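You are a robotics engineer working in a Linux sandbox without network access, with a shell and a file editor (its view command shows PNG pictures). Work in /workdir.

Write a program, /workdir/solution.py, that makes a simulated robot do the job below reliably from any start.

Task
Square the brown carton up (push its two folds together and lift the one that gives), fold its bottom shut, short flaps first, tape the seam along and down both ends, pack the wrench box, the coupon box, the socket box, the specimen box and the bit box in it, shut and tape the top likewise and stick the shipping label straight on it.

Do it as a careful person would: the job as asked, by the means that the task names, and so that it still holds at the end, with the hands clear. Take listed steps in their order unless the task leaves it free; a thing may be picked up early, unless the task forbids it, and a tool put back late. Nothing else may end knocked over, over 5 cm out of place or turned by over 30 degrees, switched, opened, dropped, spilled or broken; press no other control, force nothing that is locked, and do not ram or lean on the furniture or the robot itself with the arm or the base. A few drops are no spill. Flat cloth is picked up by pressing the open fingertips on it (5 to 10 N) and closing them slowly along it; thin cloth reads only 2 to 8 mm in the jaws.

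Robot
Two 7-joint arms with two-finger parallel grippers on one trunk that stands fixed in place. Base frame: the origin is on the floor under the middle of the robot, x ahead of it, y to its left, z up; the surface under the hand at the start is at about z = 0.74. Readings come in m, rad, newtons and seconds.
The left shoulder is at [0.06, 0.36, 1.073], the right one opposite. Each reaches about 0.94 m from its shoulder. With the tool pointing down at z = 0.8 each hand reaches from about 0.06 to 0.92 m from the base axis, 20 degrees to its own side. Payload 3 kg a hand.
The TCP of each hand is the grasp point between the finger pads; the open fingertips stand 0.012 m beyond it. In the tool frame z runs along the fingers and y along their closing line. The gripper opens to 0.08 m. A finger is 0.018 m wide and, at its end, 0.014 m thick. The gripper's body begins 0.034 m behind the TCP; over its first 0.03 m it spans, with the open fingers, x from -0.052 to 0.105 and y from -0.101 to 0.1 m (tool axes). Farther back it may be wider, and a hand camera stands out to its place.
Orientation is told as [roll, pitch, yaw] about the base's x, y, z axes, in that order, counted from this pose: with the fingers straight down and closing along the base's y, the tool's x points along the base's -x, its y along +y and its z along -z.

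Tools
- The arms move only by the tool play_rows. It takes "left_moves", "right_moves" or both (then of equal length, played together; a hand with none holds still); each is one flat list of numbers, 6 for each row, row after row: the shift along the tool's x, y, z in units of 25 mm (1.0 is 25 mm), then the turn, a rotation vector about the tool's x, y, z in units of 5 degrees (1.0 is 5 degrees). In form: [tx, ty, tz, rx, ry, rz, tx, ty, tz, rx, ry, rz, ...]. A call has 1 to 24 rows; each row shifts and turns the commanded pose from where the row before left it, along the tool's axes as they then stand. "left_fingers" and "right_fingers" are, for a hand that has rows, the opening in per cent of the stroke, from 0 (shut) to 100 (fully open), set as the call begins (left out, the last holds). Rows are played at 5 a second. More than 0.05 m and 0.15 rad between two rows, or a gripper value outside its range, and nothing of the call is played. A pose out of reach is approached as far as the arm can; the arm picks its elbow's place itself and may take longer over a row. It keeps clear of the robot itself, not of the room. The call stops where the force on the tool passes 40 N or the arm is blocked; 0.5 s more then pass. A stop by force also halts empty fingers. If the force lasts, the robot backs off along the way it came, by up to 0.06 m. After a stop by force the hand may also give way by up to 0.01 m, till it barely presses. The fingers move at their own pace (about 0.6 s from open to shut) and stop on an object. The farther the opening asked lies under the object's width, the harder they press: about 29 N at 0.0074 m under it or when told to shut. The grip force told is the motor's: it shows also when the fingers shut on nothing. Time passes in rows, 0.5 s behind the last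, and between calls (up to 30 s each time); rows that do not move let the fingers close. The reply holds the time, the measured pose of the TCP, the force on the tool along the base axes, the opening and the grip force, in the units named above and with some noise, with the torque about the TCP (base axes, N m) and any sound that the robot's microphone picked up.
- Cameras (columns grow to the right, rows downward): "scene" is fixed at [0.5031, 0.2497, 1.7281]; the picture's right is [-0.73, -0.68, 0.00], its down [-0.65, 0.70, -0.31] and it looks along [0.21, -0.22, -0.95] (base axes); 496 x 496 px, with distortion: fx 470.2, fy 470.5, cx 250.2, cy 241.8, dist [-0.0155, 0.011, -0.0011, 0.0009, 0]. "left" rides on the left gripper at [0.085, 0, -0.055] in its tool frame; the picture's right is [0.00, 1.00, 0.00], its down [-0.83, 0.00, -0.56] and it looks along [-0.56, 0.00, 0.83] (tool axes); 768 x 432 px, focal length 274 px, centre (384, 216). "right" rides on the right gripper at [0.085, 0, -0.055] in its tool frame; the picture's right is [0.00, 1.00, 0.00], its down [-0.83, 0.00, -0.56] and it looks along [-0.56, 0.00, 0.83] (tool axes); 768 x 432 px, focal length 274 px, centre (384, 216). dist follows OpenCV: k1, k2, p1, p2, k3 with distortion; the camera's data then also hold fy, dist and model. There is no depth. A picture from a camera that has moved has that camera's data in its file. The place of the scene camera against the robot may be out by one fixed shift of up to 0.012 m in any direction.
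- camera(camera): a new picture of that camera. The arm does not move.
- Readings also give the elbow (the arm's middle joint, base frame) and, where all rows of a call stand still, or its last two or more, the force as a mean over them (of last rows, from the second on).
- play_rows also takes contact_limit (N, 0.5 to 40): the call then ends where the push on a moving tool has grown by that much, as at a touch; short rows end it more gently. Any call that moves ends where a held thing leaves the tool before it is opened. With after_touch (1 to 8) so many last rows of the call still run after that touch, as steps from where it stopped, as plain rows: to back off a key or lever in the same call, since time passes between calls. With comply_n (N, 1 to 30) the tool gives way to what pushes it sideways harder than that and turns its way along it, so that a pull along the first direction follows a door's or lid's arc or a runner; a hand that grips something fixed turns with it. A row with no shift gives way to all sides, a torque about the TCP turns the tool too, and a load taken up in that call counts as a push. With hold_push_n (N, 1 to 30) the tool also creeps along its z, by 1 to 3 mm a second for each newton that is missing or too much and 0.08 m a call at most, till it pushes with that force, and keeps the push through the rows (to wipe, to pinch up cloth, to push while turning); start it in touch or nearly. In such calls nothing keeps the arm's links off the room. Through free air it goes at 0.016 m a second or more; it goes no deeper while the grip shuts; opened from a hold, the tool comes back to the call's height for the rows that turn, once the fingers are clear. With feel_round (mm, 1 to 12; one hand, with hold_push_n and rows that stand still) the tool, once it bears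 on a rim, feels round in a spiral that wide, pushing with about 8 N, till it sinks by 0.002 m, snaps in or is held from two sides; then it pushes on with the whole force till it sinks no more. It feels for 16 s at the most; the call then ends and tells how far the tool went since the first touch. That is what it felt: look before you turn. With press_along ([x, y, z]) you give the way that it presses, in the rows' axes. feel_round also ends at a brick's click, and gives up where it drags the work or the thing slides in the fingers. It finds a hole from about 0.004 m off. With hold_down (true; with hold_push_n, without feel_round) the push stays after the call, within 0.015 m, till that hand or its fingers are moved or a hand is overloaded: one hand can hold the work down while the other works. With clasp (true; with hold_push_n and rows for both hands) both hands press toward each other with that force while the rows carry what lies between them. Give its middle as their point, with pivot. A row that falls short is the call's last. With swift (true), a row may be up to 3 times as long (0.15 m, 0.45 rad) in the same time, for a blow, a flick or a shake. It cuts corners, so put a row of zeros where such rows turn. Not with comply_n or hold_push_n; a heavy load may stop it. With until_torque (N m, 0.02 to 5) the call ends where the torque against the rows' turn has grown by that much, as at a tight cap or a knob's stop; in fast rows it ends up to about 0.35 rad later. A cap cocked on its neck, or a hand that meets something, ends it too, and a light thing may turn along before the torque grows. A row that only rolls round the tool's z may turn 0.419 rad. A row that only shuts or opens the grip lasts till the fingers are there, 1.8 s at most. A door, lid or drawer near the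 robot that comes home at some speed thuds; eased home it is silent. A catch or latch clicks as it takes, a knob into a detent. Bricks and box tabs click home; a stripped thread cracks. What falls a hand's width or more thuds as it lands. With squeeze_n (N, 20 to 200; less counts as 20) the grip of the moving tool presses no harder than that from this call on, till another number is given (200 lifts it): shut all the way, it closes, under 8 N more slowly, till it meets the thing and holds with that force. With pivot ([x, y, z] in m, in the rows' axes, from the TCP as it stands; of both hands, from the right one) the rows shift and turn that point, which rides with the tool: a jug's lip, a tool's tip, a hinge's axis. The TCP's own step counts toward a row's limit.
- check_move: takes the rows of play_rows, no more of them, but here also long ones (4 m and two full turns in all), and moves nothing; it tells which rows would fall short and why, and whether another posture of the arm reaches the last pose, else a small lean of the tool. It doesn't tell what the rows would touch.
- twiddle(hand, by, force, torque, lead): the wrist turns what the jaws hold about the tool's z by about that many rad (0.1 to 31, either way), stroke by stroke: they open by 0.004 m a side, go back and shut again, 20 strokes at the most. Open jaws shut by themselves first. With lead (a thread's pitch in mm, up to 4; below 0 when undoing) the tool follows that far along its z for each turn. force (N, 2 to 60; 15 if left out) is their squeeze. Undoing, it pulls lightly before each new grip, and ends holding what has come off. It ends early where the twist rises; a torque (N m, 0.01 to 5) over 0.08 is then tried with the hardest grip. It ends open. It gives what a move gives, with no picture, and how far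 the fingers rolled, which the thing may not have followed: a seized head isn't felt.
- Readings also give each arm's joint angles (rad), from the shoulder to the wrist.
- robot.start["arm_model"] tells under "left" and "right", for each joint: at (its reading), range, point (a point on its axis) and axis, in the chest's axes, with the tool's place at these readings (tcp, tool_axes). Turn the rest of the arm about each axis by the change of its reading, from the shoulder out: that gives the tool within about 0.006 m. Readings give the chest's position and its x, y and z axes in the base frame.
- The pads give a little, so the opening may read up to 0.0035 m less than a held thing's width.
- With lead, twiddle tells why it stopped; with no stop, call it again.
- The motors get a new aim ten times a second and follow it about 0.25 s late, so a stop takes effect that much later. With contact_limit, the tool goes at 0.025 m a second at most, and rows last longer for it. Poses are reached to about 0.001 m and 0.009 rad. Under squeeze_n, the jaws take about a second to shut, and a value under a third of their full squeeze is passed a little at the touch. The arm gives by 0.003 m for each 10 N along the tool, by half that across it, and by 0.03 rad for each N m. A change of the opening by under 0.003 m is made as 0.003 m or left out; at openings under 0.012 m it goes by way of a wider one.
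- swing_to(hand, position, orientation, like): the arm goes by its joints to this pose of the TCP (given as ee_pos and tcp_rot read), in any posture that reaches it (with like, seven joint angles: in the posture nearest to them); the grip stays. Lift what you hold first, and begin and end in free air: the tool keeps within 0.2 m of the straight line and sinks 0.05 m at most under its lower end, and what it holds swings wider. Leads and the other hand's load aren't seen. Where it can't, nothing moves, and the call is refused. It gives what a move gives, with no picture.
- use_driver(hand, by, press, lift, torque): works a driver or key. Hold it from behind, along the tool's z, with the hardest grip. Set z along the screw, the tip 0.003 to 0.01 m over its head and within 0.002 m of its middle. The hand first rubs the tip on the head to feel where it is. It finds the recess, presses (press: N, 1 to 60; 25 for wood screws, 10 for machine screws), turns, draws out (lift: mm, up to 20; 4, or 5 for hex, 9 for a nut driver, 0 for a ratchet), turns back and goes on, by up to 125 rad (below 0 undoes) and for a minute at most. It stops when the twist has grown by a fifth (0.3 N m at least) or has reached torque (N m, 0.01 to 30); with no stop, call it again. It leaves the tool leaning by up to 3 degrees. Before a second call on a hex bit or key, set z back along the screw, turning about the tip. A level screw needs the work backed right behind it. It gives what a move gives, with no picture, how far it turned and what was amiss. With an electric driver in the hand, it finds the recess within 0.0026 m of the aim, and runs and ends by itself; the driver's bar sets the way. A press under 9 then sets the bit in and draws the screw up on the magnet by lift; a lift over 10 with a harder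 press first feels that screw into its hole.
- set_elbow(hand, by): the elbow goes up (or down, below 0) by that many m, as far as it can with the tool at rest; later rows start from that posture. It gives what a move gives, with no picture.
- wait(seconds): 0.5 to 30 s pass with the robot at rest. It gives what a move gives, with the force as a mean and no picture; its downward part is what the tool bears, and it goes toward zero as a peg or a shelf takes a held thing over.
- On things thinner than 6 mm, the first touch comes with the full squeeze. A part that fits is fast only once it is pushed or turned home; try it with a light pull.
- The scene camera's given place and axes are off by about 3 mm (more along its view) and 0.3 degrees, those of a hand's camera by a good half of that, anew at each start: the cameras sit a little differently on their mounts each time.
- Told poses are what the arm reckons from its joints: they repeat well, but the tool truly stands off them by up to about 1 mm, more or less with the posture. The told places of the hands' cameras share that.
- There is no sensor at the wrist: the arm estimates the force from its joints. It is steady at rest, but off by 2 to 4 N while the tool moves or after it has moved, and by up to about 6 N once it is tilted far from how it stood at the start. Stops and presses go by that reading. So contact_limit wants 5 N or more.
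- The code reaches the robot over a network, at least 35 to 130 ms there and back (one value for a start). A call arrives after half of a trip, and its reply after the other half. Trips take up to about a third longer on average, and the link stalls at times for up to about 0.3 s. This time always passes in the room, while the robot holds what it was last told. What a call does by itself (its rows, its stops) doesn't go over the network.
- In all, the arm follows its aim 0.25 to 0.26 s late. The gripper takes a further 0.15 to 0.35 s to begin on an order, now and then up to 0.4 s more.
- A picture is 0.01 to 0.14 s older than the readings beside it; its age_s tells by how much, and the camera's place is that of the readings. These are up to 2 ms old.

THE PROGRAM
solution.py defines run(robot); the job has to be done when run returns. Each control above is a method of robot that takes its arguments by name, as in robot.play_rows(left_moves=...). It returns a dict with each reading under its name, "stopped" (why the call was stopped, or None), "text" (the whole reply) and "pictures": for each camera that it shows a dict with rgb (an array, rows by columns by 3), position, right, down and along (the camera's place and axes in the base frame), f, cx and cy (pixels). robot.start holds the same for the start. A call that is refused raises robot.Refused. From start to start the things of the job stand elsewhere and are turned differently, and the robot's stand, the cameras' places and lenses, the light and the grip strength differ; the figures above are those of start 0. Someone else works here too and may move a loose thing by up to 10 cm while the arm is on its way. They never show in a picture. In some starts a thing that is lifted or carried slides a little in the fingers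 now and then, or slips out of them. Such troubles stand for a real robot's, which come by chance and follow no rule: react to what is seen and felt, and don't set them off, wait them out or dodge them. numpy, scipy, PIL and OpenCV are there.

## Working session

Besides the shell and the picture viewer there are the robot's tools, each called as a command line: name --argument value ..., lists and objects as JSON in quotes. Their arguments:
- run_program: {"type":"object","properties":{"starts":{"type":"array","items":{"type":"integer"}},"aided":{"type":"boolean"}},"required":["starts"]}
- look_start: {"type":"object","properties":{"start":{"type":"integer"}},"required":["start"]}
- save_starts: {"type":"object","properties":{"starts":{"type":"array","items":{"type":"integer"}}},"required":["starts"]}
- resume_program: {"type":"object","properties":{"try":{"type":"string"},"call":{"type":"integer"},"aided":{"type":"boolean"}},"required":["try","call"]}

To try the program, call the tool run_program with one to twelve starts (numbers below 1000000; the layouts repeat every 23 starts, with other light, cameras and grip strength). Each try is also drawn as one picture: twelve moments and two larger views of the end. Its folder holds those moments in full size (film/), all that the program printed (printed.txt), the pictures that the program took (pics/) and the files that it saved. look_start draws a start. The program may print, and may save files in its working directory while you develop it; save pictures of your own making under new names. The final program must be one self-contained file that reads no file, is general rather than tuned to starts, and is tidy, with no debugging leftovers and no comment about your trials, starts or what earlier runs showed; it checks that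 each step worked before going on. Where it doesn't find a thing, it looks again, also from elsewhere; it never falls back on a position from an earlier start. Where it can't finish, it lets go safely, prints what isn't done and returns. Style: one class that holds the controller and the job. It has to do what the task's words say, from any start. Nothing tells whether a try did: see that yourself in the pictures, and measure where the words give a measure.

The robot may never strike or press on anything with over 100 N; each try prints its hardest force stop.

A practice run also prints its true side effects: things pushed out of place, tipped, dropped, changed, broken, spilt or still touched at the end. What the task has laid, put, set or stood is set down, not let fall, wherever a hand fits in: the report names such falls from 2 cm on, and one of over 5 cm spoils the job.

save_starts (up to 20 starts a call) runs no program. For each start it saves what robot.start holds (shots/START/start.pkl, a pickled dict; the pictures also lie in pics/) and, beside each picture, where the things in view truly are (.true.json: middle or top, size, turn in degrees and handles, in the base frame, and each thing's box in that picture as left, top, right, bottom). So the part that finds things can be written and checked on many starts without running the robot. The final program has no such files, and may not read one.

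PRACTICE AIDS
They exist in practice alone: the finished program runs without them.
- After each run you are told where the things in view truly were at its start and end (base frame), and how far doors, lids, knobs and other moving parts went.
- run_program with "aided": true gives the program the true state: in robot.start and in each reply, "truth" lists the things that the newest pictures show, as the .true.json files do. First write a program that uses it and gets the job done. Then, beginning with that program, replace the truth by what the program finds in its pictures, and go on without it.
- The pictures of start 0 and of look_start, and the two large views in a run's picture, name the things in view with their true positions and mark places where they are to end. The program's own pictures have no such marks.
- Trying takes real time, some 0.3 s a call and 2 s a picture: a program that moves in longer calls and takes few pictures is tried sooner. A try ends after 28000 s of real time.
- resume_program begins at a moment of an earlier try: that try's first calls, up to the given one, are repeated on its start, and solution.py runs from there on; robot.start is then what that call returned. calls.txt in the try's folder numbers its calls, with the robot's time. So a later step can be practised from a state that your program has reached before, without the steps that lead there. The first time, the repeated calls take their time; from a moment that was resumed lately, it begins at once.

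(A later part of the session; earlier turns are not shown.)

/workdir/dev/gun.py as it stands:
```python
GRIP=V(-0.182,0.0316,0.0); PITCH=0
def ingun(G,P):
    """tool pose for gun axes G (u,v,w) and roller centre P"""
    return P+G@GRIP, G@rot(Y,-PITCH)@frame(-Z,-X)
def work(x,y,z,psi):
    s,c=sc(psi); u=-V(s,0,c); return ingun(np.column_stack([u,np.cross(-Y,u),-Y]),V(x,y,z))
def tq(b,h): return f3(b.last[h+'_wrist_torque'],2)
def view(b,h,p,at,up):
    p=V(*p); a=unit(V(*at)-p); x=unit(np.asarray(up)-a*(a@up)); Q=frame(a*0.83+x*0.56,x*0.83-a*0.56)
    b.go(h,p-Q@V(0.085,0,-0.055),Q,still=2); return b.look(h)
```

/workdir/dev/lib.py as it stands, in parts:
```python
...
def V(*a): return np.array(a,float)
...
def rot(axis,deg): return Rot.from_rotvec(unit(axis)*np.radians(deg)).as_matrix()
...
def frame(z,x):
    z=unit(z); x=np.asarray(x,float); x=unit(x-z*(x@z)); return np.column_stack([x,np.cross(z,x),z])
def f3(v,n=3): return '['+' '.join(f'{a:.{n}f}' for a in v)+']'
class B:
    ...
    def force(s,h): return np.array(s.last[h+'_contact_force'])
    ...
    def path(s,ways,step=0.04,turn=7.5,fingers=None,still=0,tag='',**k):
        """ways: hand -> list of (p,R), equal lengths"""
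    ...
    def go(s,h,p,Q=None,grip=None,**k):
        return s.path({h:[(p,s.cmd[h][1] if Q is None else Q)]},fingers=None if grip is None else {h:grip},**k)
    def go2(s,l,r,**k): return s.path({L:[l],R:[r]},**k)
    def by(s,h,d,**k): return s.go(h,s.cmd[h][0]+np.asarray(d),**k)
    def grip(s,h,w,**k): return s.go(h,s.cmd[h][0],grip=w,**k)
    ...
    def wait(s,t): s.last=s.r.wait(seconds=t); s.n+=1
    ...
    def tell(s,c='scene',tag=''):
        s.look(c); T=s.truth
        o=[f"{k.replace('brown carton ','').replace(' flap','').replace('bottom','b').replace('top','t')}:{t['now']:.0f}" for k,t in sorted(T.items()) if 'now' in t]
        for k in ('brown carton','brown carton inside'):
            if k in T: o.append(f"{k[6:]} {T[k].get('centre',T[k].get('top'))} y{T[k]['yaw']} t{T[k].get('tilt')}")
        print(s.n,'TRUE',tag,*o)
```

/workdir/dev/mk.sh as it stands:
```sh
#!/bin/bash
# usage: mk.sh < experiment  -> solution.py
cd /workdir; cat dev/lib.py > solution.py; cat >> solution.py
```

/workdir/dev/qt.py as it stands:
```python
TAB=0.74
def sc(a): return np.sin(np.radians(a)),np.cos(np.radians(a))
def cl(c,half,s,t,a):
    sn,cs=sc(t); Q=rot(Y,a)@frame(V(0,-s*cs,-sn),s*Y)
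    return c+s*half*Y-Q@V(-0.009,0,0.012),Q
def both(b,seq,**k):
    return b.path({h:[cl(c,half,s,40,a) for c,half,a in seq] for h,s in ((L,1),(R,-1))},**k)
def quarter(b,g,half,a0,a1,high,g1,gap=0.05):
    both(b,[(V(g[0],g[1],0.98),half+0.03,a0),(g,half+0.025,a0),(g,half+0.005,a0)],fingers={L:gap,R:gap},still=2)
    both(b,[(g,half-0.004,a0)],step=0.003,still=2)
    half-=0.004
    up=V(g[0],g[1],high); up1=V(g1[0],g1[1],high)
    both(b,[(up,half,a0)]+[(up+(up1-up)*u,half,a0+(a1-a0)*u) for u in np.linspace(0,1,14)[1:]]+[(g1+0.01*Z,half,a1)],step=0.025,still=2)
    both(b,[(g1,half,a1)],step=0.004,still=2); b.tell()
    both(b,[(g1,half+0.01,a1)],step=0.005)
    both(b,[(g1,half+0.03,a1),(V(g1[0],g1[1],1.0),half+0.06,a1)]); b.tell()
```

resume_program --try "024_start9" --call 183 --aided true

```text
start 9: the program ran to its end; ended at 426 s after 12 calls; force stops 0; side effects: sp gun is still touched; picture: runs/025_start9/film.png
truly, at the start (base frame, m): brown carton middle [0.72, -0.01, 0.742], turned -90.0 degrees; wrench box middle [0.755, 0.295, 0.751], turned 1.0 degrees; brown carton inside top [0.678, -0.01, 0.818], turned -90.0 degrees; coupon box middle [0.71, 0.195, 0.752], turned -92.0 degrees; socket box middle [0.625, 0.195, 0.756], turned -87.0 degrees; specimen box middle [0.79, 0.195, 0.755], turned -86.0 degrees; bit box middle [0.87, 0.195, 0.754], turned -93.0 degrees; shipping label middle [0.893, -0.345, 0.815], turned -90.0 degrees; brown carton back bottom flap middle [0.634, -0.16, 0.751], turned to 0.0 degrees (shut 90.0, open 0.0); brown carton back wall middle [0.72, -0.16, 0.751], turned to 178.0 degrees (shut 90.0, open 0.0); brown carton left bottom flap middle [0.638, 0.02, 0.748], turned to 0.0 degrees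 (shut 90.0, open 0.0); brown carton front bottom flap middle [0.634, -0.01, 0.742], turned to 0.0 degrees (shut 90.0, open 0.0); brown carton left wall middle [0.72, 0.02, 0.748], turned to 2.0 degrees (shut 90.0, open 0.0); brown carton back top flap middle [0.806, -0.16, 0.751], turned to 0.0 degrees (shut 90.0, open 0.0)
truly, at the end (base frame, m): brown carton middle [0.675, 0.028, 0.864], turned -177.0 degrees; wrench box middle [0.755, 0.295, 0.751], turned 1.0 degrees; coupon box middle [0.71, 0.195, 0.752], turned -92.0 degrees; socket box middle [0.625, 0.195, 0.756], turned -87.0 degrees; specimen box middle [0.79, 0.195, 0.755], turned -86.0 degrees; bit box middle [0.87, 0.195, 0.754], turned -93.0 degrees; shipping label middle [0.893, -0.345, 0.815], turned -90.0 degrees; red tape gun middle [0.418, -0.253, 1.022], turned -1.0 degrees; brown carton left bottom flap middle [0.747, -0.045, 0.903], turned to 97.2 degrees (shut 90.0, open 0.0); brown carton front bottom flap middle [0.677, -0.01, 0.912], turned to 90.0 degrees (shut 90.0, open 0.0); brown carton left wall middle [0.785, -0.043, 0.864], turned to 89.5 degrees (shut 90.0, open 0.0); brown carton back bottom flap middle [0.68, -0.087, 0.912], turned to 89.8 degrees (shut 90.0, open 0.0); brown carton right bottom flap middle [0.61, -0.052, 0.906], turned to 93.2 degrees (shut 90.0, open 0.0); brown carton left top flap middle [0.785, -0.043, 0.782], turned to -0.0 degrees (shut 90.0, open 0.0); brown carton back wall middle [0.682, -0.125, 0.864], turned to 90.5 degrees (shut 90.0, open 0.0); brown carton front top flap middle [0.675, 0.027, 0.778], turned to 1.1 degrees (shut 90.0, open 0.0)
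truly, parts that move: brown carton back bottom flap turns from 90 (shut) to 0 (open) degrees: 0 at the start, 0 to 89.9 on the way, 89.8 at the end; brown carton back wall turns from 90 (shut) to 0 (open) degrees: 178 at the start, 90.5 to 178 on the way, 90.5 at the end; brown carton left bottom flap turns from 90 (shut) to 0 (open) degrees: 0 at the start, 0 to 97.3 on the way, 97.2 at the end; brown carton front bottom flap turns from 90 (shut) to 0 (open) degrees: 0 at the start, 0 to 90 on the way, 90 at the end; brown carton left wall turns from 90 (shut) to 0 (open) degrees: 2 at the start, 2 to 89.5 on the way, 89.5 at the end; brown carton back top flap turns from 90 (shut) to 0 (open) degrees: 0 at the start, 0 to 0 on the way, 0 at the end; brown carton right bottom flap turns from 90 (shut) to 0 (open) degrees: 93.3 at the start, 93.2 to 93.3 on the way, 93.2 at the end; brown carton right wall turns from 90 (shut) to 0 (open) degrees: 89.5 at the start, 89.5 to 89.5 on the way, 89.5 at the end
1  l e[-0.2 -0.3 -4.2] 0.3d F[0.5 1.0 -2.0] g79.6
2  l e[-0.3 0.8 -3.4] 0.2d F[1.1 1.1 -1.4] g79.6
4  r e[1.0 -0.3 -0.1] 1.2d F[3.7 2.2 -4.4] g22.0
6  r e[-1.6 0.2 -1.5] 1.2d F[2.8 4.4 -2.5] g22.0 heard: snap
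8  l e[-0.5 0.6 -3.3] 0.1d F[0.7 1.7 -0.3] g79.6
10  l e[-0.2 0.8 -3.6] 0.2d F[-0.3 1.4 -0.6] g79.6
11  l e[-0.7 -0.0 -4.4] 0.4d F[-0.8 1.2 -0.8] g79.6
```

```bash
cd /workdir && python3 dev/sheet.py last 2 0.9
```

```text
/workdir/runs/025_start9 5 (1382, 1164)
```

View /workdir/tmp/m.png

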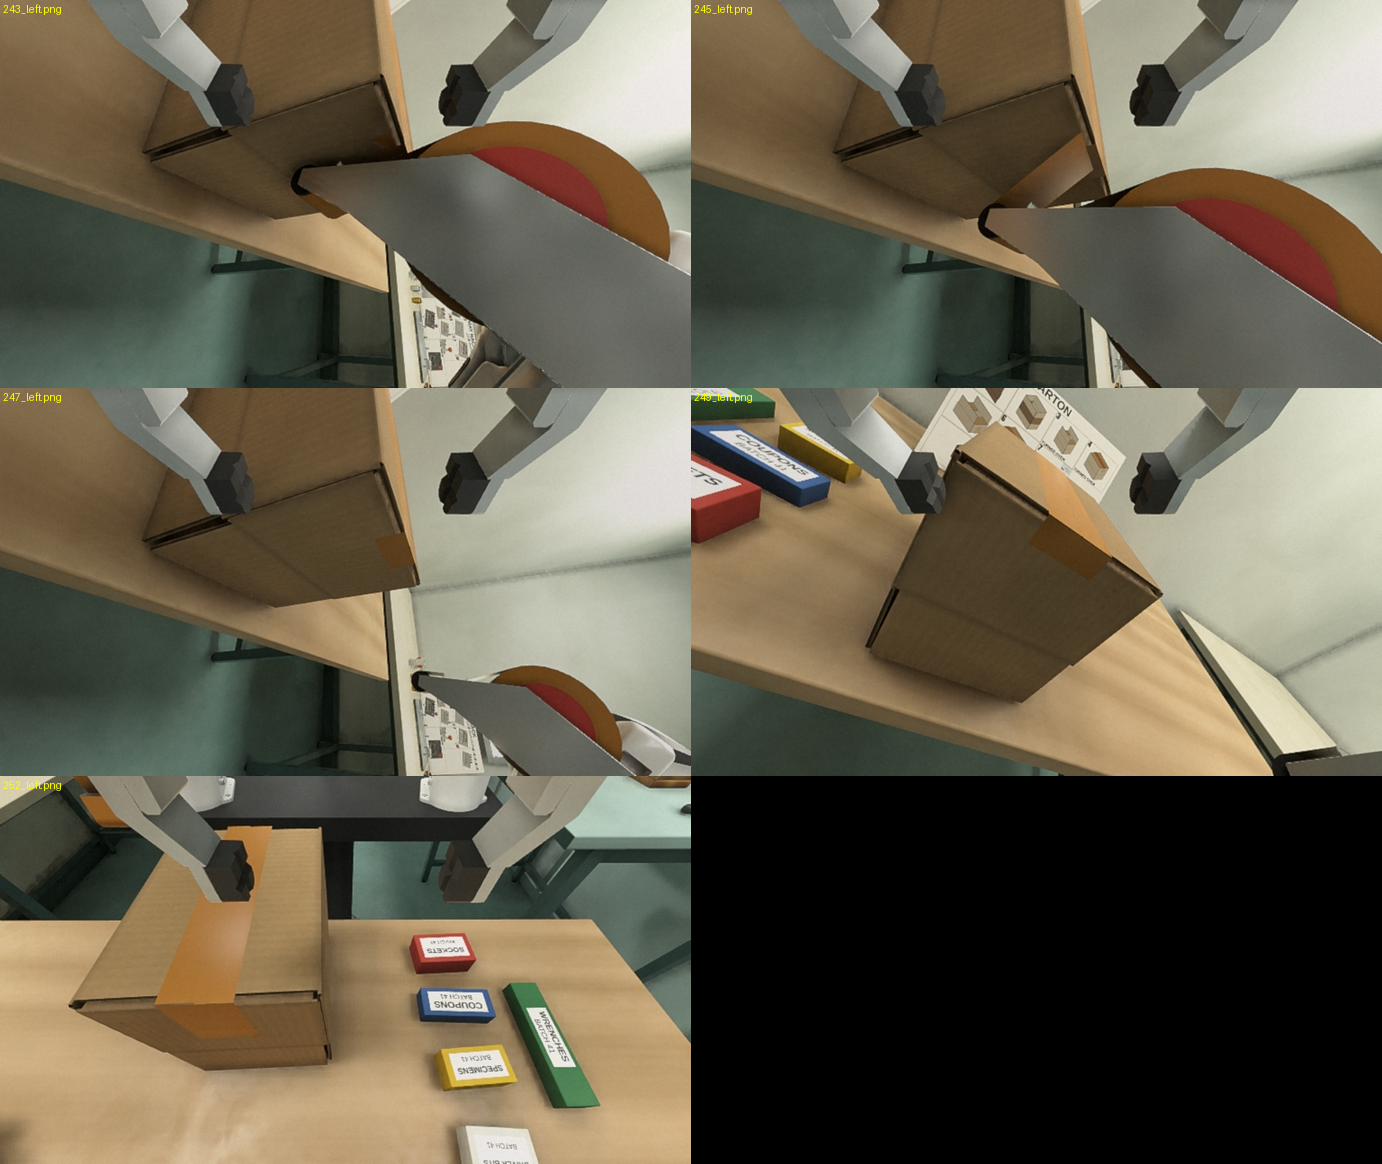

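```bash
cd /workdir && sed -n 174,180p runs/024_start9/calls.txt; (cat dev/qt.py dev/fold.py dev/gun.py; cat <<'EOF'
def run(robot):
    b=B(robot)
    cx,cy,top=0.673,-0.051,0.9155; xf=cx+0.1085; xn=cx-0.1085; r=0.012
    def ys(x): return cy+(x-cx)*0.033
    b.cmd[R]=work(xn,ys(xn),top+r-0.003,-35)
    def mv(x,z,psi,**k):
        b.go(R,*work(x,ys(x),z,psi),step=0.005,turn=3,still=2,tag=f'{x-xn:.3f} {z-top:.3f} {psi}',**k); print('   ',tq(b,R),f3(b.force(L),1))
    for a in (30,60,90): mv(xn-(r-0.005)*sc(a)[0],top+(r-0.005)*sc(a)[1],-35-a/3)
    for z in (0.02,0.04,0.06): mv(xn-r+0.006,top-z,-65)
    b.tell()
    mv(xn-r-0.005,top-0.065,-65); mv(xn-r-0.01,top-0.11,-60)
    for psi in (-50,-42,-34,-26):
        s,c=sc(psi); mv(xn-(0.103*s+0.059*c+0.053)-0.008,top-0.11,psi)
    b.tell()
EOF
) | dev/mk.sh
```

```text
174 385.7 s play_rows
175 391.1 s play_rows
176 391.9 s play_rows
177 397.3 s play_rows
178 397.4 s camera
179 399.6 s play_rows
180 401.8 s play_rows
```

resume_program --try "024_start9" --call 177 --aided true

```text
start 9: the program ran to its end; ended at 422 s after 14 calls; force stops 0; side effects: sp carton front bottom is still touched; sp gun is still touched; picture: runs/026_start9/film.png
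truly, at the start (base frame, m): brown carton middle [0.72, -0.01, 0.742], turned -90.0 degrees; wrench box middle [0.755, 0.295, 0.751], turned 1.0 degrees; brown carton inside top [0.678, -0.01, 0.818], turned -90.0 degrees; coupon box middle [0.71, 0.195, 0.752], turned -92.0 degrees; socket box middle [0.625, 0.195, 0.756], turned -87.0 degrees; specimen box middle [0.79, 0.195, 0.755], turned -86.0 degrees; bit box middle [0.87, 0.195, 0.754], turned -93.0 degrees; shipping label middle [0.893, -0.345, 0.815], turned -90.0 degrees; brown carton back bottom flap middle [0.634, -0.16, 0.751], turned to 0.0 degrees (shut 90.0, open 0.0); brown carton back wall middle [0.72, -0.16, 0.751], turned to 178.0 degrees (shut 90.0, open 0.0); brown carton left bottom flap middle [0.638, 0.02, 0.748], turned to 0.0 degrees (shut 90.0, open 0.0); brown carton front bottom flap middle [0.634, -0.01, 0.742], turned to 0.0 degrees (shut 90.0, open 0.0); brown carton left wall middle [0.72, 0.02, 0.748], turned to 2.0 degrees (shut 90.0, open 0.0); brown carton back top flap middle [0.806, -0.16, 0.751], turned to 0.0 degrees (shut 90.0, open 0.0)
truly, at the end (base frame, m): brown carton middle [0.683, 0.03, 0.864], turned -173.0 degrees; wrench box middle [0.755, 0.295, 0.751], turned 1.0 degrees; brown carton inside top [0.693, -0.046, 0.906], turned -173.0 degrees; coupon box middle [0.71, 0.195, 0.752], turned -92.0 degrees; socket box middle [0.625, 0.195, 0.756], turned -87.0 degrees; specimen box middle [0.79, 0.195, 0.755], turned -86.0 degrees; bit box middle [0.87, 0.195, 0.754], turned -93.0 degrees; shipping label middle [0.893, -0.345, 0.815], turned -90.0 degrees; brown carton front bottom flap middle [0.688, -0.008, 0.912], turned to 90.0 degrees (shut 90.0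, open 0.0); red tape gun middle [0.477, -0.055, 0.955], turned -3.0 degrees; brown carton right bottom flap middle [0.624, -0.055, 0.906], turned to 93.3 degrees (shut 90.0, open 0.0); brown carton back bottom flap middle [0.697, -0.085, 0.912], turned to 89.7 degrees (shut 90.0, open 0.0); brown carton left bottom flap middle [0.761, -0.037, 0.903], turned to 97.3 degrees (shut 90.0, open 0.0); brown carton right wall middle [0.586, -0.06, 0.864], turned to 89.5 degrees (shut 90.0, open 0.0); brown carton left wall middle [0.798, -0.032, 0.864], turned to 89.5 degrees (shut 90.0, open 0.0); brown carton back wall middle [0.702, -0.122, 0.864], turned to 90.5 degrees (shut 90.0, open 0.0)
truly, parts that move: brown carton back bottom flap turns from 90 (shut) to 0 (open) degrees: 0 at the start, 0 to 89.9 on the way, 89.7 at the end; brown carton back wall turns from 90 (shut) to 0 (open) degrees: 178 at the start, 90.5 to 178 on the way, 90.5 at the end; brown carton left bottom flap turns from 90 (shut) to 0 (open) degrees: 0 at the start, 0 to 97.3 on the way, 97.3 at the end; brown carton front bottom flap turns from 90 (shut) to 0 (open) degrees: 0 at the start, 0 to 90 on the way, 90 at the end; brown carton left wall turns from 90 (shut) to 0 (open) degrees: 2 at the start, 2 to 89.5 on the way, 89.5 at the end; brown carton back top flap turns from 90 (shut) to 0 (open) degrees: 0 at the start, 0 to 0 on the way, 0 at the end; brown carton right bottom flap turns from 90 (shut) to 0 (open) degrees: 93.3 at the start, 93.2 to 93.3 on the way, 93.3 at the end; brown carton right wall turns from 90 (shut) to 0 (open) degrees: 89.5 at the start, 89.5 to 89.5 on the way, 89.5 at the end
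1 -0.003 0.006 -45.0 r e[-0.1 2.0 1.0] 0.7d F[1.1 3.7 1.6] g22.0
    [0.27 0.12 0.04] [-0.6 0.7 9.4]
2 -0.006 0.003 -55.0 r e[-0.3 1.9 1.9] 0.1d F[-0.6 2.2 1.6] g22.0
    [0.42 -0.37 -0.03] [-0.6 0.6 9.4]
3 -0.007 0.000 -65.0 r e[-1.1 2.7 2.6] 0.9d F[-1.9 2.7 4.3] g22.0
    [0.66 -0.87 -0.02] [-0.3 0.7 9.1]
4 -0.006 -0.020 -65 r e[-2.4 2.9 4.5] 1.8d F[-7.6 0.7 11.9] g23.8
    [0.24 -1.41 -0.02] [3.7 1.7 7.6]
5 -0.006 -0.040 -65 r e[-3.8 3.0 4.1] 2.3d F[-9.5 3.3 9.1] g25.9
    [0.56 -1.54 0.06] [4.0 1.6 6.8]
6 -0.006 -0.060 -65 r e[-3.4 2.8 5.4] 3.4d F[-12.1 0.4 14.8] g28.4
    [0.15 -2.00 -0.22] [3.8 2.2 6.7]
7 TRUE  back b:90 back wall:90 front b:90 left b:97 left wall:90 right b:93 right wall:90 carton [0.683, 0.031, 0.864] y-173.0 t90 carton inside [0.693, -0.045, 0.906] y-173.0 tNone
8 -0.017 -0.065 -65 r e[-0.0 1.9 0.8] 0.5d F[2.9 1.4 -2.6] g22.7 heard: rip
    [0.15 0.09 -0.05] [3.2 1.5 7.0]
9 -0.022 -0.110 -60 r e[0.4 2.2 0.8] 0.6d F[2.2 3.4 -5.5] g22.7 heard: snap
    [0.39 0.03 -0.10] [1.9 2.2 8.0]
10 -0.020 -0.110 -50 r e[0.0 1.6 0.7] 0.1d F[2.7 3.0 -3.8] g22.3
    [0.22 0.05 -0.16] [1.8 2.2 7.9]
11 -0.036 -0.110 -42 r e[0.0 1.7 0.8] 0.2d F[1.2 3.0 -3.5] g22.3
    [0.23 -0.06 -0.34] [1.5 2.6 8.1]
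12 -0.052 -0.110 -34 r e[-0.1 1.8 0.7] 0.4d F[2.8 3.1 -3.7] g22.0
    [0.35 0.01 -0.09] [2.0 2.4 8.2]
13 -0.069 -0.110 -26 r e[0.6 2.3 0.6] 0.3d F[0.0 3.1 -4.7] g22.0
    [0.23 -0.07 -0.54] [1.9 2.4 8.2]
14 TRUE  back b:90 back wall:90 front b:90 left b:97 left wall:90 right b:93 right wall:90 carton [0.683, 0.03, 0.864] y-173.0 t90 carton inside [0.693, -0.046, 0.906] y-173.0 tNone
```

```bash
cd /workdir && (cat dev/qt.py dev/fold.py dev/gun.py; cat <<'EOF'
def run(robot):
    b=B(robot)
    cx,cy,top=0.673,-0.051,0.9155; xf=cx+0.1085; xn=cx-0.1085; r=0.012
    def ys(x): return cy+(x-cx)*0.033
    b.cmd[R]=work(xn,ys(xn),top+r-0.003,-35)
    b.by(L,-0.003*Z)
    def mv(x,z,psi,**k):
        b.go(R,*work(x,ys(x),z,psi),step=0.005,turn=3,still=2,tag=f'{x-xn:.3f} {z-top:.3f} {psi}',**k); print('   ',tq(b,R),f3(b.force(L),1))
    for a in (30,60,90): mv(xn-(r-0.002)*sc(a)[0],top-0.002+(r-0.002)*sc(a)[1],-35-a/3)
    mv(xn-r+0.001,top-0.012,-65)
    for z in (0.02,0.04,0.065): mv(xn-r+0.003,top-z,-65)
    b.tell()
    for k in range(1,9): mv(xn-r-0.012*k,top-0.065,-65+5*k)
    b.by(R,V(0,-0.2,0.05)); b.by(L,V(0,0.05,0.05))
    view(b,L,(0.44,0.0,0.95),(0.565,-0.05,0.88),-X)
EOF
) | dev/mk.sh
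```

```text
(no output)
```

resume_program --try "024_start9" --call 177 --aided true

```text
start 9: the program ran to its end; ended at 431 s after 21 calls; force stops 0; side effects: sp gun is still touched; picture: runs/027_start9/film.png
truly, at the start (base frame, m): brown carton middle [0.72, -0.01, 0.742], turned -90.0 degrees; wrench box middle [0.755, 0.295, 0.751], turned 1.0 degrees; brown carton inside top [0.678, -0.01, 0.818], turned -90.0 degrees; coupon box middle [0.71, 0.195, 0.752], turned -92.0 degrees; socket box middle [0.625, 0.195, 0.756], turned -87.0 degrees; specimen box middle [0.79, 0.195, 0.755], turned -86.0 degrees; bit box middle [0.87, 0.195, 0.754], turned -93.0 degrees; shipping label middle [0.893, -0.345, 0.815], turned -90.0 degrees; brown carton back bottom flap middle [0.634, -0.16, 0.751], turned to 0.0 degrees (shut 90.0, open 0.0); brown carton back wall middle [0.72, -0.16, 0.751], turned to 178.0 degrees (shut 90.0, open 0.0); brown carton left bottom flap middle [0.638, 0.02, 0.748], turned to 0.0 degrees (shut 90.0, open 0.0); brown carton front bottom flap middle [0.634, -0.01, 0.742], turned to 0.0 degrees (shut 90.0, open 0.0); brown carton left wall middle [0.72, 0.02, 0.748], turned to 2.0 degrees (shut 90.0, open 0.0); brown carton back top flap middle [0.806, -0.16, 0.751], turned to 0.0 degrees (shut 90.0, open 0.0)
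truly, at the end (base frame, m): brown carton middle [0.663, 0.026, 0.864], turned -175.0 degrees; wrench box middle [0.755, 0.295, 0.751], turned 1.0 degrees; brown carton inside top [0.67, -0.05, 0.906], turned -175.0 degrees; coupon box middle [0.71, 0.195, 0.752], turned -92.0 degrees; socket box middle [0.625, 0.195, 0.756], turned -87.0 degrees; specimen box middle [0.79, 0.195, 0.755], turned -86.0 degrees; bit box middle [0.87, 0.195, 0.754], turned -93.0 degrees; shipping label middle [0.893, -0.345, 0.815], turned -90.0 degrees; red tape gun middle [0.441, -0.256, 1.049], turned -1.0 degrees; brown carton right bottom flap middle [0.601, -0.057, 0.906], turned to 93.1 degrees (shut 90.0, open 0.0); brown carton right wall middle [0.563, -0.06, 0.864], turned to 89.5 degrees (shut 90.0, open 0.0); brown carton front bottom flap middle [0.666, -0.012, 0.912], turned to 90.0 degrees (shut 90.0, open 0.0); brown carton back bottom flap middle [0.672, -0.089, 0.912], turned to 89.7 degrees (shut 90.0, open 0.0); brown carton right top flap middle [0.563, -0.06, 0.782], turned to -0.0 degrees (shut 90.0, open 0.0); brown carton back wall middle [0.675, -0.127, 0.864], turned to 90.5 degrees (shut 90.0, open 0.0); brown carton front top flap middle [0.663, 0.026, 0.778], turned to 0.6 degrees (shut 90.0, open 0.0)
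truly, parts that move: brown carton back bottom flap turns from 90 (shut) to 0 (open) degrees: 0 at the start, 0 to 89.9 on the way, 89.7 at the end; brown carton back wall turns from 90 (shut) to 0 (open) degrees: 178 at the start, 90.5 to 178 on the way, 90.5 at the end; brown carton left bottom flap turns from 90 (shut) to 0 (open) degrees: 0 at the start, 0 to 97.3 on the way, 97.2 at the end; brown carton front bottom flap turns from 90 (shut) to 0 (open) degrees: 0 at the start, 0 to 90 on the way, 90 at the end; brown carton left wall turns from 90 (shut) to 0 (open) degrees: 2 at the start, 2 to 89.5 on the way, 89.5 at the end; brown carton back top flap turns from 90 (shut) to 0 (open) degrees: 0 at the start, 0 to 0 on the way, 0 at the end; brown carton right bottom flap turns from 90 (shut) to 0 (open) degrees: 93.2 at the start, 93.1 to 93.2 on the way, 93.1 at the end; brown carton right wall turns from 90 (shut) to 0 (open) degrees: 89.5 at the start, 89.5 to 89.5 on the way, 89.5 at the end
1  l e[0.0 0.0 2.9] 0.1d F[-2.4 1.3 16.0] g79.6
2 -0.005 0.007 -45.0 r e[-0.2 2.0 1.3] 0.6d F[2.3 3.4 -3.1] g22.0
    [0.32 0.08 -0.18] [-2.3 1.0 16.3]
3 -0.009 0.003 -55.0 r e[-0.2 2.5 0.6] 0.8d F[0.5 2.9 -3.0] g22.0
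    [0.48 0.23 0.15] [-1.5 1.0 15.9]
4 -0.010 -0.002 -65.0 r e[-0.1 2.0 -0.2] 1.2d F[0.7 3.7 -1.7] g22.0 heard: rip
    [0.14 0.32 0.24] [-0.4 0.9 15.6]
5 -0.011 -0.012 -65 r e[-0.1 2.7 0.4] 0.7d F[1.7 2.9 -3.0] g22.0
    [0.26 0.08 0.02] [-0.7 0.8 15.8]
6 -0.009 -0.020 -65 r e[-1.5 2.4 -0.3] 0.8d F[-0.9 4.6 -4.5] g22.0 heard: rip
    [0.44 0.46 0.12] [-0.2 0.8 15.5]
7 -0.009 -0.040 -65 r e[-1.5 2.5 0.0] 0.8d F[-2.6 2.3 -1.5] g22.0 heard: rip
    [0.10 0.68 0.02] [0.0 0.7 15.5]
8 -0.009 -0.065 -65 r e[-1.4 2.0 0.1] 0.8d F[-0.5 1.6 -4.2] g22.0
    [0.31 0.54 0.26] [0.0 0.7 15.6]
9 TRUE  back b:90 front b:90 front t:0 left b:97 left wall:90 right b:93 right wall:90 carton [0.671, 0.026, 0.864] y-178.0 t90 carton inside [0.674, -0.051, 0.906] y-178.0 tNone
10 -0.024 -0.065 -60 r e[-0.4 1.9 1.0] 0.5d F[2.4 2.5 -4.9] g22.0
    [0.37 0.15 -0.15] [-0.4 0.6 15.8]
11 -0.036 -0.065 -55 r e[-0.2 2.0 0.5] 0.5d F[2.2 1.7 -3.5] g22.0
    [0.35 0.07 -0.36] [-0.3 0.8 15.8]
12 -0.048 -0.065 -50 r e[0.0 2.2 0.6] 0.5d F[3.4 4.3 -3.2] g22.0
    [0.32 0.02 -0.20] [-0.3 0.6 15.8]
13 -0.060 -0.065 -45 r e[-0.1 1.7 1.2] 0.5d F[1.8 4.0 -4.2] g22.0
    [0.32 -0.03 -0.26] [-0.3 0.8 15.7]
14 -0.072 -0.065 -40 r e[-0.3 2.3 0.7] 0.5d F[2.5 3.3 -5.1] g22.0
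    [0.44 0.01 -0.34] [-0.4 0.8 15.8]
15 -0.084 -0.065 -35 r e[0.1 2.2 0.8] 0.6d F[4.3 4.5 -3.5] g22.0
    [0.21 0.07 0.02] [-0.4 0.7 15.9]
16 -0.096 -0.065 -30 r e[-0.1 2.3 0.4] 0.4d F[1.7 1.3 -4.3] g22.0 heard: snap
    [0.32 -0.06 -0.32] [-0.5 0.8 15.7]
17 -0.108 -0.065 -25 r e[0.3 2.3 0.2] 0.3d F[3.4 4.3 -3.3] g22.0
    [0.16 -0.02 -0.11] [-0.5 0.9 15.9]
18  r e[-1.0 2.9 1.2] 0.4d F[2.8 2.3 -3.8] g22.0
19  l e[0.5 -0.2 -4.3] 0.3d F[0.1 0.6 -1.6] g79.6
20  l e[-0.1 1.3 -2.7] 0.2d F[1.0 1.0 -0.5] g79.6
```

```bash
cd /workdir && python3 dev/sheet.py last 2 0.9 left
```

```text
/workdir/runs/027_start9 1 (691, 388)
```

View /workdir/tmp/m.png

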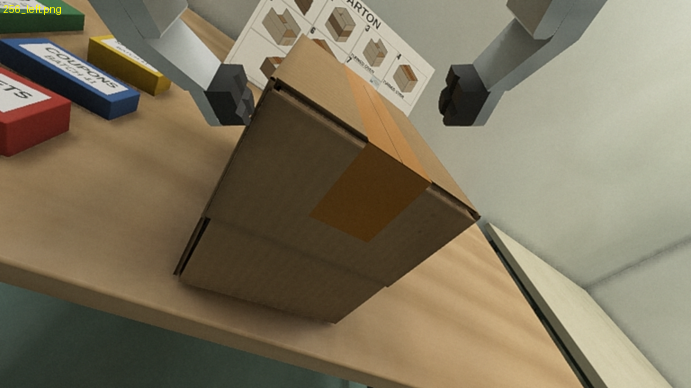

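```bash
cd /workdir && tail -5 runs/027_start9/calls.txt; cat > dev/qt.py <<'EOF'
TAB=0.74
def sc(a): return np.sin(np.radians(a)),np.cos(np.radians(a))
def cl(c,half,s,t,a,yaw):
    sn,cs=sc(t); W=rot(Z,yaw); Q=W@rot(Y,a)@frame(V(0,-s*cs,-sn),s*Y)
    return c+s*half*W@Y-Q@V(-0.009,0,0.012),Q
def both(b,seq,**k):
    return b.path({h:[cl(c,half,s,47,a,yaw) for c,half,a,yaw in seq] for h,s in ((L,1),(R,-1))},**k)
def quarter(b,g,yaw,half,a0,a1,high,g1,gap=0.05):
    both(b,[(V(g[0],g[1],0.96),half+0.04,a0,yaw),(g,half+0.025,a0,yaw),(g,half+0.005,a0,yaw)],fingers={L:gap,R:gap})
    both(b,[(g,half-0.004,a0,yaw)],step=0.003,still=2)
    half-=0.004
    up=V(g[0],g[1],high); up1=V(g1[0],g1[1],high)
    both(b,[(up,half,a0,yaw)]+[(up+(up1-up)*u,half,a0+(a1-a0)*u,yaw*(1-u)) for u in np.linspace(0,1,14)[1:]]+[(g1+0.01*Z,half,a1,0)],step=0.025,still=2)
    both(b,[(g1,half,a1,0)],step=0.004,still=2)
    both(b,[(g1,half+0.01,a1,0)],step=0.005)
    both(b,[(g1+0.02*Z,half+0.03,a1,0),(V(g1[0],g1[1],0.96),half+0.04,a1,0)]); b.tell()
EOF
cat >> dev/fold.py <<'EOF'
def inlong(hinge,out,alpha,r,t,press=0.0):
    sn,cs=sc(t); Q=frame(-out*sn-Z*cs,out)
    tips=[Q@V(w,0,0.012) for w in (-0.009,0.009)]
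    sa,ca=sc(alpha); n=-(out*ca+Z*sa); d=-out*sa+Z*ca
    return hinge+n*(-press-min(p@n for p in tips))+d*(r-np.mean([p@d for p in tips])),Q
EOF
(cat dev/qt.py dev/fold.py dev/gun.py; cat <<'EOF'
def run(robot):
    b=B(robot)
    b.by(L,0.02*Z); b.by(L,V(0,0.1,0.08))
    p,Q=ingun(rot(Z,10),V(0.891,-0.4995,0.769))
    b.path({R:[work(0.62,-0.3,0.95,-10),(p+0.2*Z,Q),(p+0.015*Z,Q)]}); b.go(R,p-0.001*Z,step=0.004,still=2); b.grip(R,0.06,still=2); b.by(R,0.2*Z)
    b.go(R,V(0.66,-0.35,1.0),frame(-Z,-Y)); b.tell(); t=b.truth['brown carton inside']
    quarter(b,V(*t['top'][:2],0.864),(t['yaw']+90)%180-90,0.0785,55,-35,0.92,V(0.66,-0.07,0.8495))
    quarter(b,V(0.66+0.027,-0.07,0.8495),0,0.0785,70,-20,0.92,V(0.68,-0.07,0.7915+0.027))
    t=b.truth['brown carton inside']; c=V(*t['top'][:2],0.8395); e=rot(Z,(t['yaw']+90)%180-90)@Y
    def sp(seq,**k): b.path({h:[inlong(c+s*0.075*e,s*e,a,r,t,p) for a,r,t,p in seq] for h,s in ((L,1),(R,-1))},fingers={L:0.05,R:0.05},**k)
    sp([(0,0.12,15,-0.008),(0,0.055,15,-0.004)]); 
    sp([(a,0.055+0.01*a/140,15-a/9,0.002) for a in np.linspace(0,-90,12)],still=2); b.tell()
    sp([(a,0.055+0.01*a/140,15-a/9,0.002) for a in np.linspace(-96,-140,8)],still=2); b.tell(); b.wait(10)
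    sp([(a,0.045,25,-0.002) for a in np.linspace(-130,-70,7)])
    b.go2((V(0.62,0.3,1.0),frame(-Z,Y)),(V(0.62,-0.35,1.0),frame(-Z,-Y))); b.tell()
EOF
) | dev/mk.sh
```

```text
194 424.5 s play_rows
195 426.3 s play_rows
196 427.3 s play_rows
197 430.9 s play_rows
198 431.0 s camera
```

resume_program --try "027_start9" --call 195 --aided true

```text
start 9: the program crashed; ended at 474 s after 24 calls; force stops 0; side effects: none; picture: runs/028_start9/film.png
truly, at the start (base frame, m): brown carton middle [0.72, -0.01, 0.742], turned -90.0 degrees; wrench box middle [0.755, 0.295, 0.751], turned 1.0 degrees; brown carton inside top [0.678, -0.01, 0.818], turned -90.0 degrees; coupon box middle [0.71, 0.195, 0.752], turned -92.0 degrees; socket box middle [0.625, 0.195, 0.756], turned -87.0 degrees; specimen box middle [0.79, 0.195, 0.755], turned -86.0 degrees; bit box middle [0.87, 0.195, 0.754], turned -93.0 degrees; shipping label middle [0.893, -0.345, 0.815], turned -90.0 degrees; brown carton back bottom flap middle [0.634, -0.16, 0.751], turned to 0.0 degrees (shut 90.0, open 0.0); brown carton back wall middle [0.72, -0.16, 0.751], turned to 178.0 degrees (shut 90.0, open 0.0); brown carton left bottom flap middle [0.638, 0.02, 0.748], turned to 0.0 degrees (shut 90.0, open 0.0); brown carton front bottom flap middle [0.634, -0.01, 0.742], turned to 0.0 degrees (shut 90.0, open 0.0); brown carton left wall middle [0.72, 0.02, 0.748], turned to 2.0 degrees (shut 90.0, open 0.0); brown carton back top flap middle [0.806, -0.16, 0.751], turned to 0.0 degrees (shut 90.0, open 0.0)
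truly, at the end (base frame, m): brown carton middle [0.653, 0.007, 0.848], turned -90.0 degrees; wrench box middle [0.755, 0.295, 0.751], turned 1.0 degrees; coupon box middle [0.71, 0.195, 0.752], turned -92.0 degrees; specimen box middle [0.79, 0.195, 0.755], turned -86.0 degrees; bit box middle [0.87, 0.195, 0.754], turned -93.0 degrees; shipping label middle [0.893, -0.345, 0.815], turned -90.0 degrees; brown carton left wall middle [0.653, -0.069, 0.955], turned to 89.5 degrees (shut 90.0, open 0.0); brown carton back wall middle [0.653, -0.147, 0.849], turned to 90.5 degrees (shut 90.0, open 0.0); brown carton left top flap middle [0.735, -0.069, 0.955], turned to 0.0 degrees (shut 90.0, open 0.0); brown carton back top flap middle [0.739, -0.146, 0.849], turned to 0.8 degrees (shut 90.0, open 0.0); brown carton left bottom flap middle [0.612, -0.069, 0.917], turned to 95.6 degrees (shut 90.0, open 0.0); brown carton front top flap middle [0.739, 0.007, 0.848], turned to 0.6 degrees (shut 90.0, open 0.0); brown carton back bottom flap middle [0.605, -0.108, 0.848], turned to 89.7 degrees (shut 90.0, open 0.0); brown carton front bottom flap middle [0.605, -0.031, 0.849], turned to 90.0 degrees (shut 90.0, open 0.0); brown carton right top flap middle [0.735, -0.071, 0.743], turned to 1.3 degrees (shut 90.0, open 0.0); red tape gun middle [0.745, -0.476, 0.769], turned 10.0 degrees
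truly, parts that move: brown carton back bottom flap turns from 90 (shut) to 0 (open) degrees: 0 at the start, 0 to 89.9 on the way, 89.7 at the end; brown carton back wall turns from 90 (shut) to 0 (open) degrees: 178 at the start, 90.5 to 178 on the way, 90.5 at the end; brown carton left bottom flap turns from 90 (shut) to 0 (open) degrees: 0 at the start, 0 to 97.3 on the way, 95.6 at the end; brown carton front bottom flap turns from 90 (shut) to 0 (open) degrees: 0 at the start, 0 to 90 on the way, 90 at the end; brown carton left wall turns from 90 (shut) to 0 (open) degrees: 2 at the start, 2 to 89.5 on the way, 89.5 at the end; brown carton back top flap turns from 90 (shut) to 0 (open) degrees: 0 at the start, 0 to 0.8 on the way, 0.8 at the end; brown carton right bottom flap turns from 90 (shut) to 0 (open) degrees: 93.2 at the start, 91.9 to 93.2 on the way, 91.9 at the end; brown carton right wall turns from 90 (shut) to 0 (open) degrees: 89.5 at the start, 89.5 to 89.5 on the way, 89.5 at the end
] g59.8
8  r e[0.1 -0.7 1.1] 0.2d F[0.9 0.6 0.6] g59.8
9 TRUE  back b:90 back wall:90 front b:90 front t:1 left b:97 left wall:90 right b:93 right wall:90 carton [0.671, 0.026, 0.864] y-178.0 t90 carton inside [0.674, -0.051, 0.906] y-178.0 tNone
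10  l e[-0.7 0.8 -6.6] 0.3d F[-1.3 2.2 -0.2] g49.7 r e[0.1 -0.6 -0.1] 0.1d F[1.4 4.0 0.8] g50.0
11  l e[0.2 3.7 -6.1] 0.4d F[-0.8 9.3 0.1] g49.7 r e[1.2 -4.5 -0.2] 0.1d F[1.8 -5.0 0.6] g50.0
12  l e[0.1 3.6 -6.9] 0.4d F[1.4 7.8 -0.1] g49.7 r e[-0.2 -5.1 -1.4] 0.7d F[0.1 -5.4 2.8] g50.0
13  l e[-0.3 3.8 -5.7] 0.2d F[-0.3 6.3 1.0] g49.7 r e[0.5 -4.7 1.0] 0.5d F[1.9 -5.2 4.2] g50.0
14  l e[-0.9 0.4 -6.7] 0.4d F[0.3 0.5 -1.6] g49.7 r e[-0.1 -1.1 -0.3] 0.4d F[1.0 1.5 2.3] g50.0
15  l e[-0.7 0.6 -7.2] 0.5d F[0.2 1.4 -1.2] g49.7 r e[0.4 -0.3 -1.2] 0.5d F[3.1 -0.1 2.2] g50.0
16 TRUE  back b:90 back t:1 back wall:90 front b:90 front t:1 left b:96 left t:0 left wall:90 right t:1 carton [0.653, 0.007, 0.848] y-90.0 t89
17  l e[-1.9 31.0 67.3] 0.3d F[0.8 0.9 0.1] g49.7 r e[0.2 -25.3 36.3] 0.4d F[1.9 4.2 -1.6] g50.0 left hand out of reach, approached as far as the arm can: row 16 (row 16: the arm is stretched; short by 0.037 m and 0.0 rad)
18  l e[-3.7 29.5 48.7] 0.3d F[-0.7 2.4 0.0] g49.7 r e[0.1 -24.9 24.9] 0.3d F[2.1 3.6 -0.3] g50.0 left hand out of reach, approached as far as the arm can: row 5 (row 5: the arm is stretched; short by 0.004 m and 0.0 rad)
19  l e[-4.8 29.7 49.0] 0.2d F[-1.2 2.2 -0.4] g49.7 r e[0.6 -24.6 25.8] 0.3d F[2.0 3.6 -1.0] g50.0
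20  l e[-4.2 29.6 48.8] 0.1d F[0.3 1.2 -0.9] g49.7 r e[0.2 -24.5 24.9] 0.1d F[-0.4 0.2 1.9] g50.0
21  l e[-3.9 30.1 48.8] 0.1d F[0.1 1.9 -0.2] g49.7 r e[0.2 -24.6 25.4] 0.1d F[1.8 1.1 3.7] g50.0
22  l e[-3.2 29.7 49.3] 0.2d F[-0.1 0.4 -0.9] g49.7 r e[0.4 -24.8 26.1] 0.1d F[1.4 1.7 3.5] g50.0
23  l e[-2.9 29.7 48.8] 0.2d F[0.9 1.4 -1.4] g49.7 r e[0.9 -24.6 24.4] 0.2d F[2.3 0.9 1.5] g50.0
24 TRUE  back b:90 back t:1 back wall:90 front b:90 front t:1 left b:96 left t:0 left wall:90 right t:1 carton [0.653, 0.007, 0.848] y-90.0 t89
Traceback (most recent call last):
  File "solution.py", line 125, in run
    t=b.truth['brown carton inside']; c=V(*t['top'][:2],0.8395); e=rot(Z,(t['yaw']+90)%180-90)@Y
      ~~~~~~~^^^^^^^^^^^^^^^^^^^^^^^
KeyError: 'brown carton inside'
```

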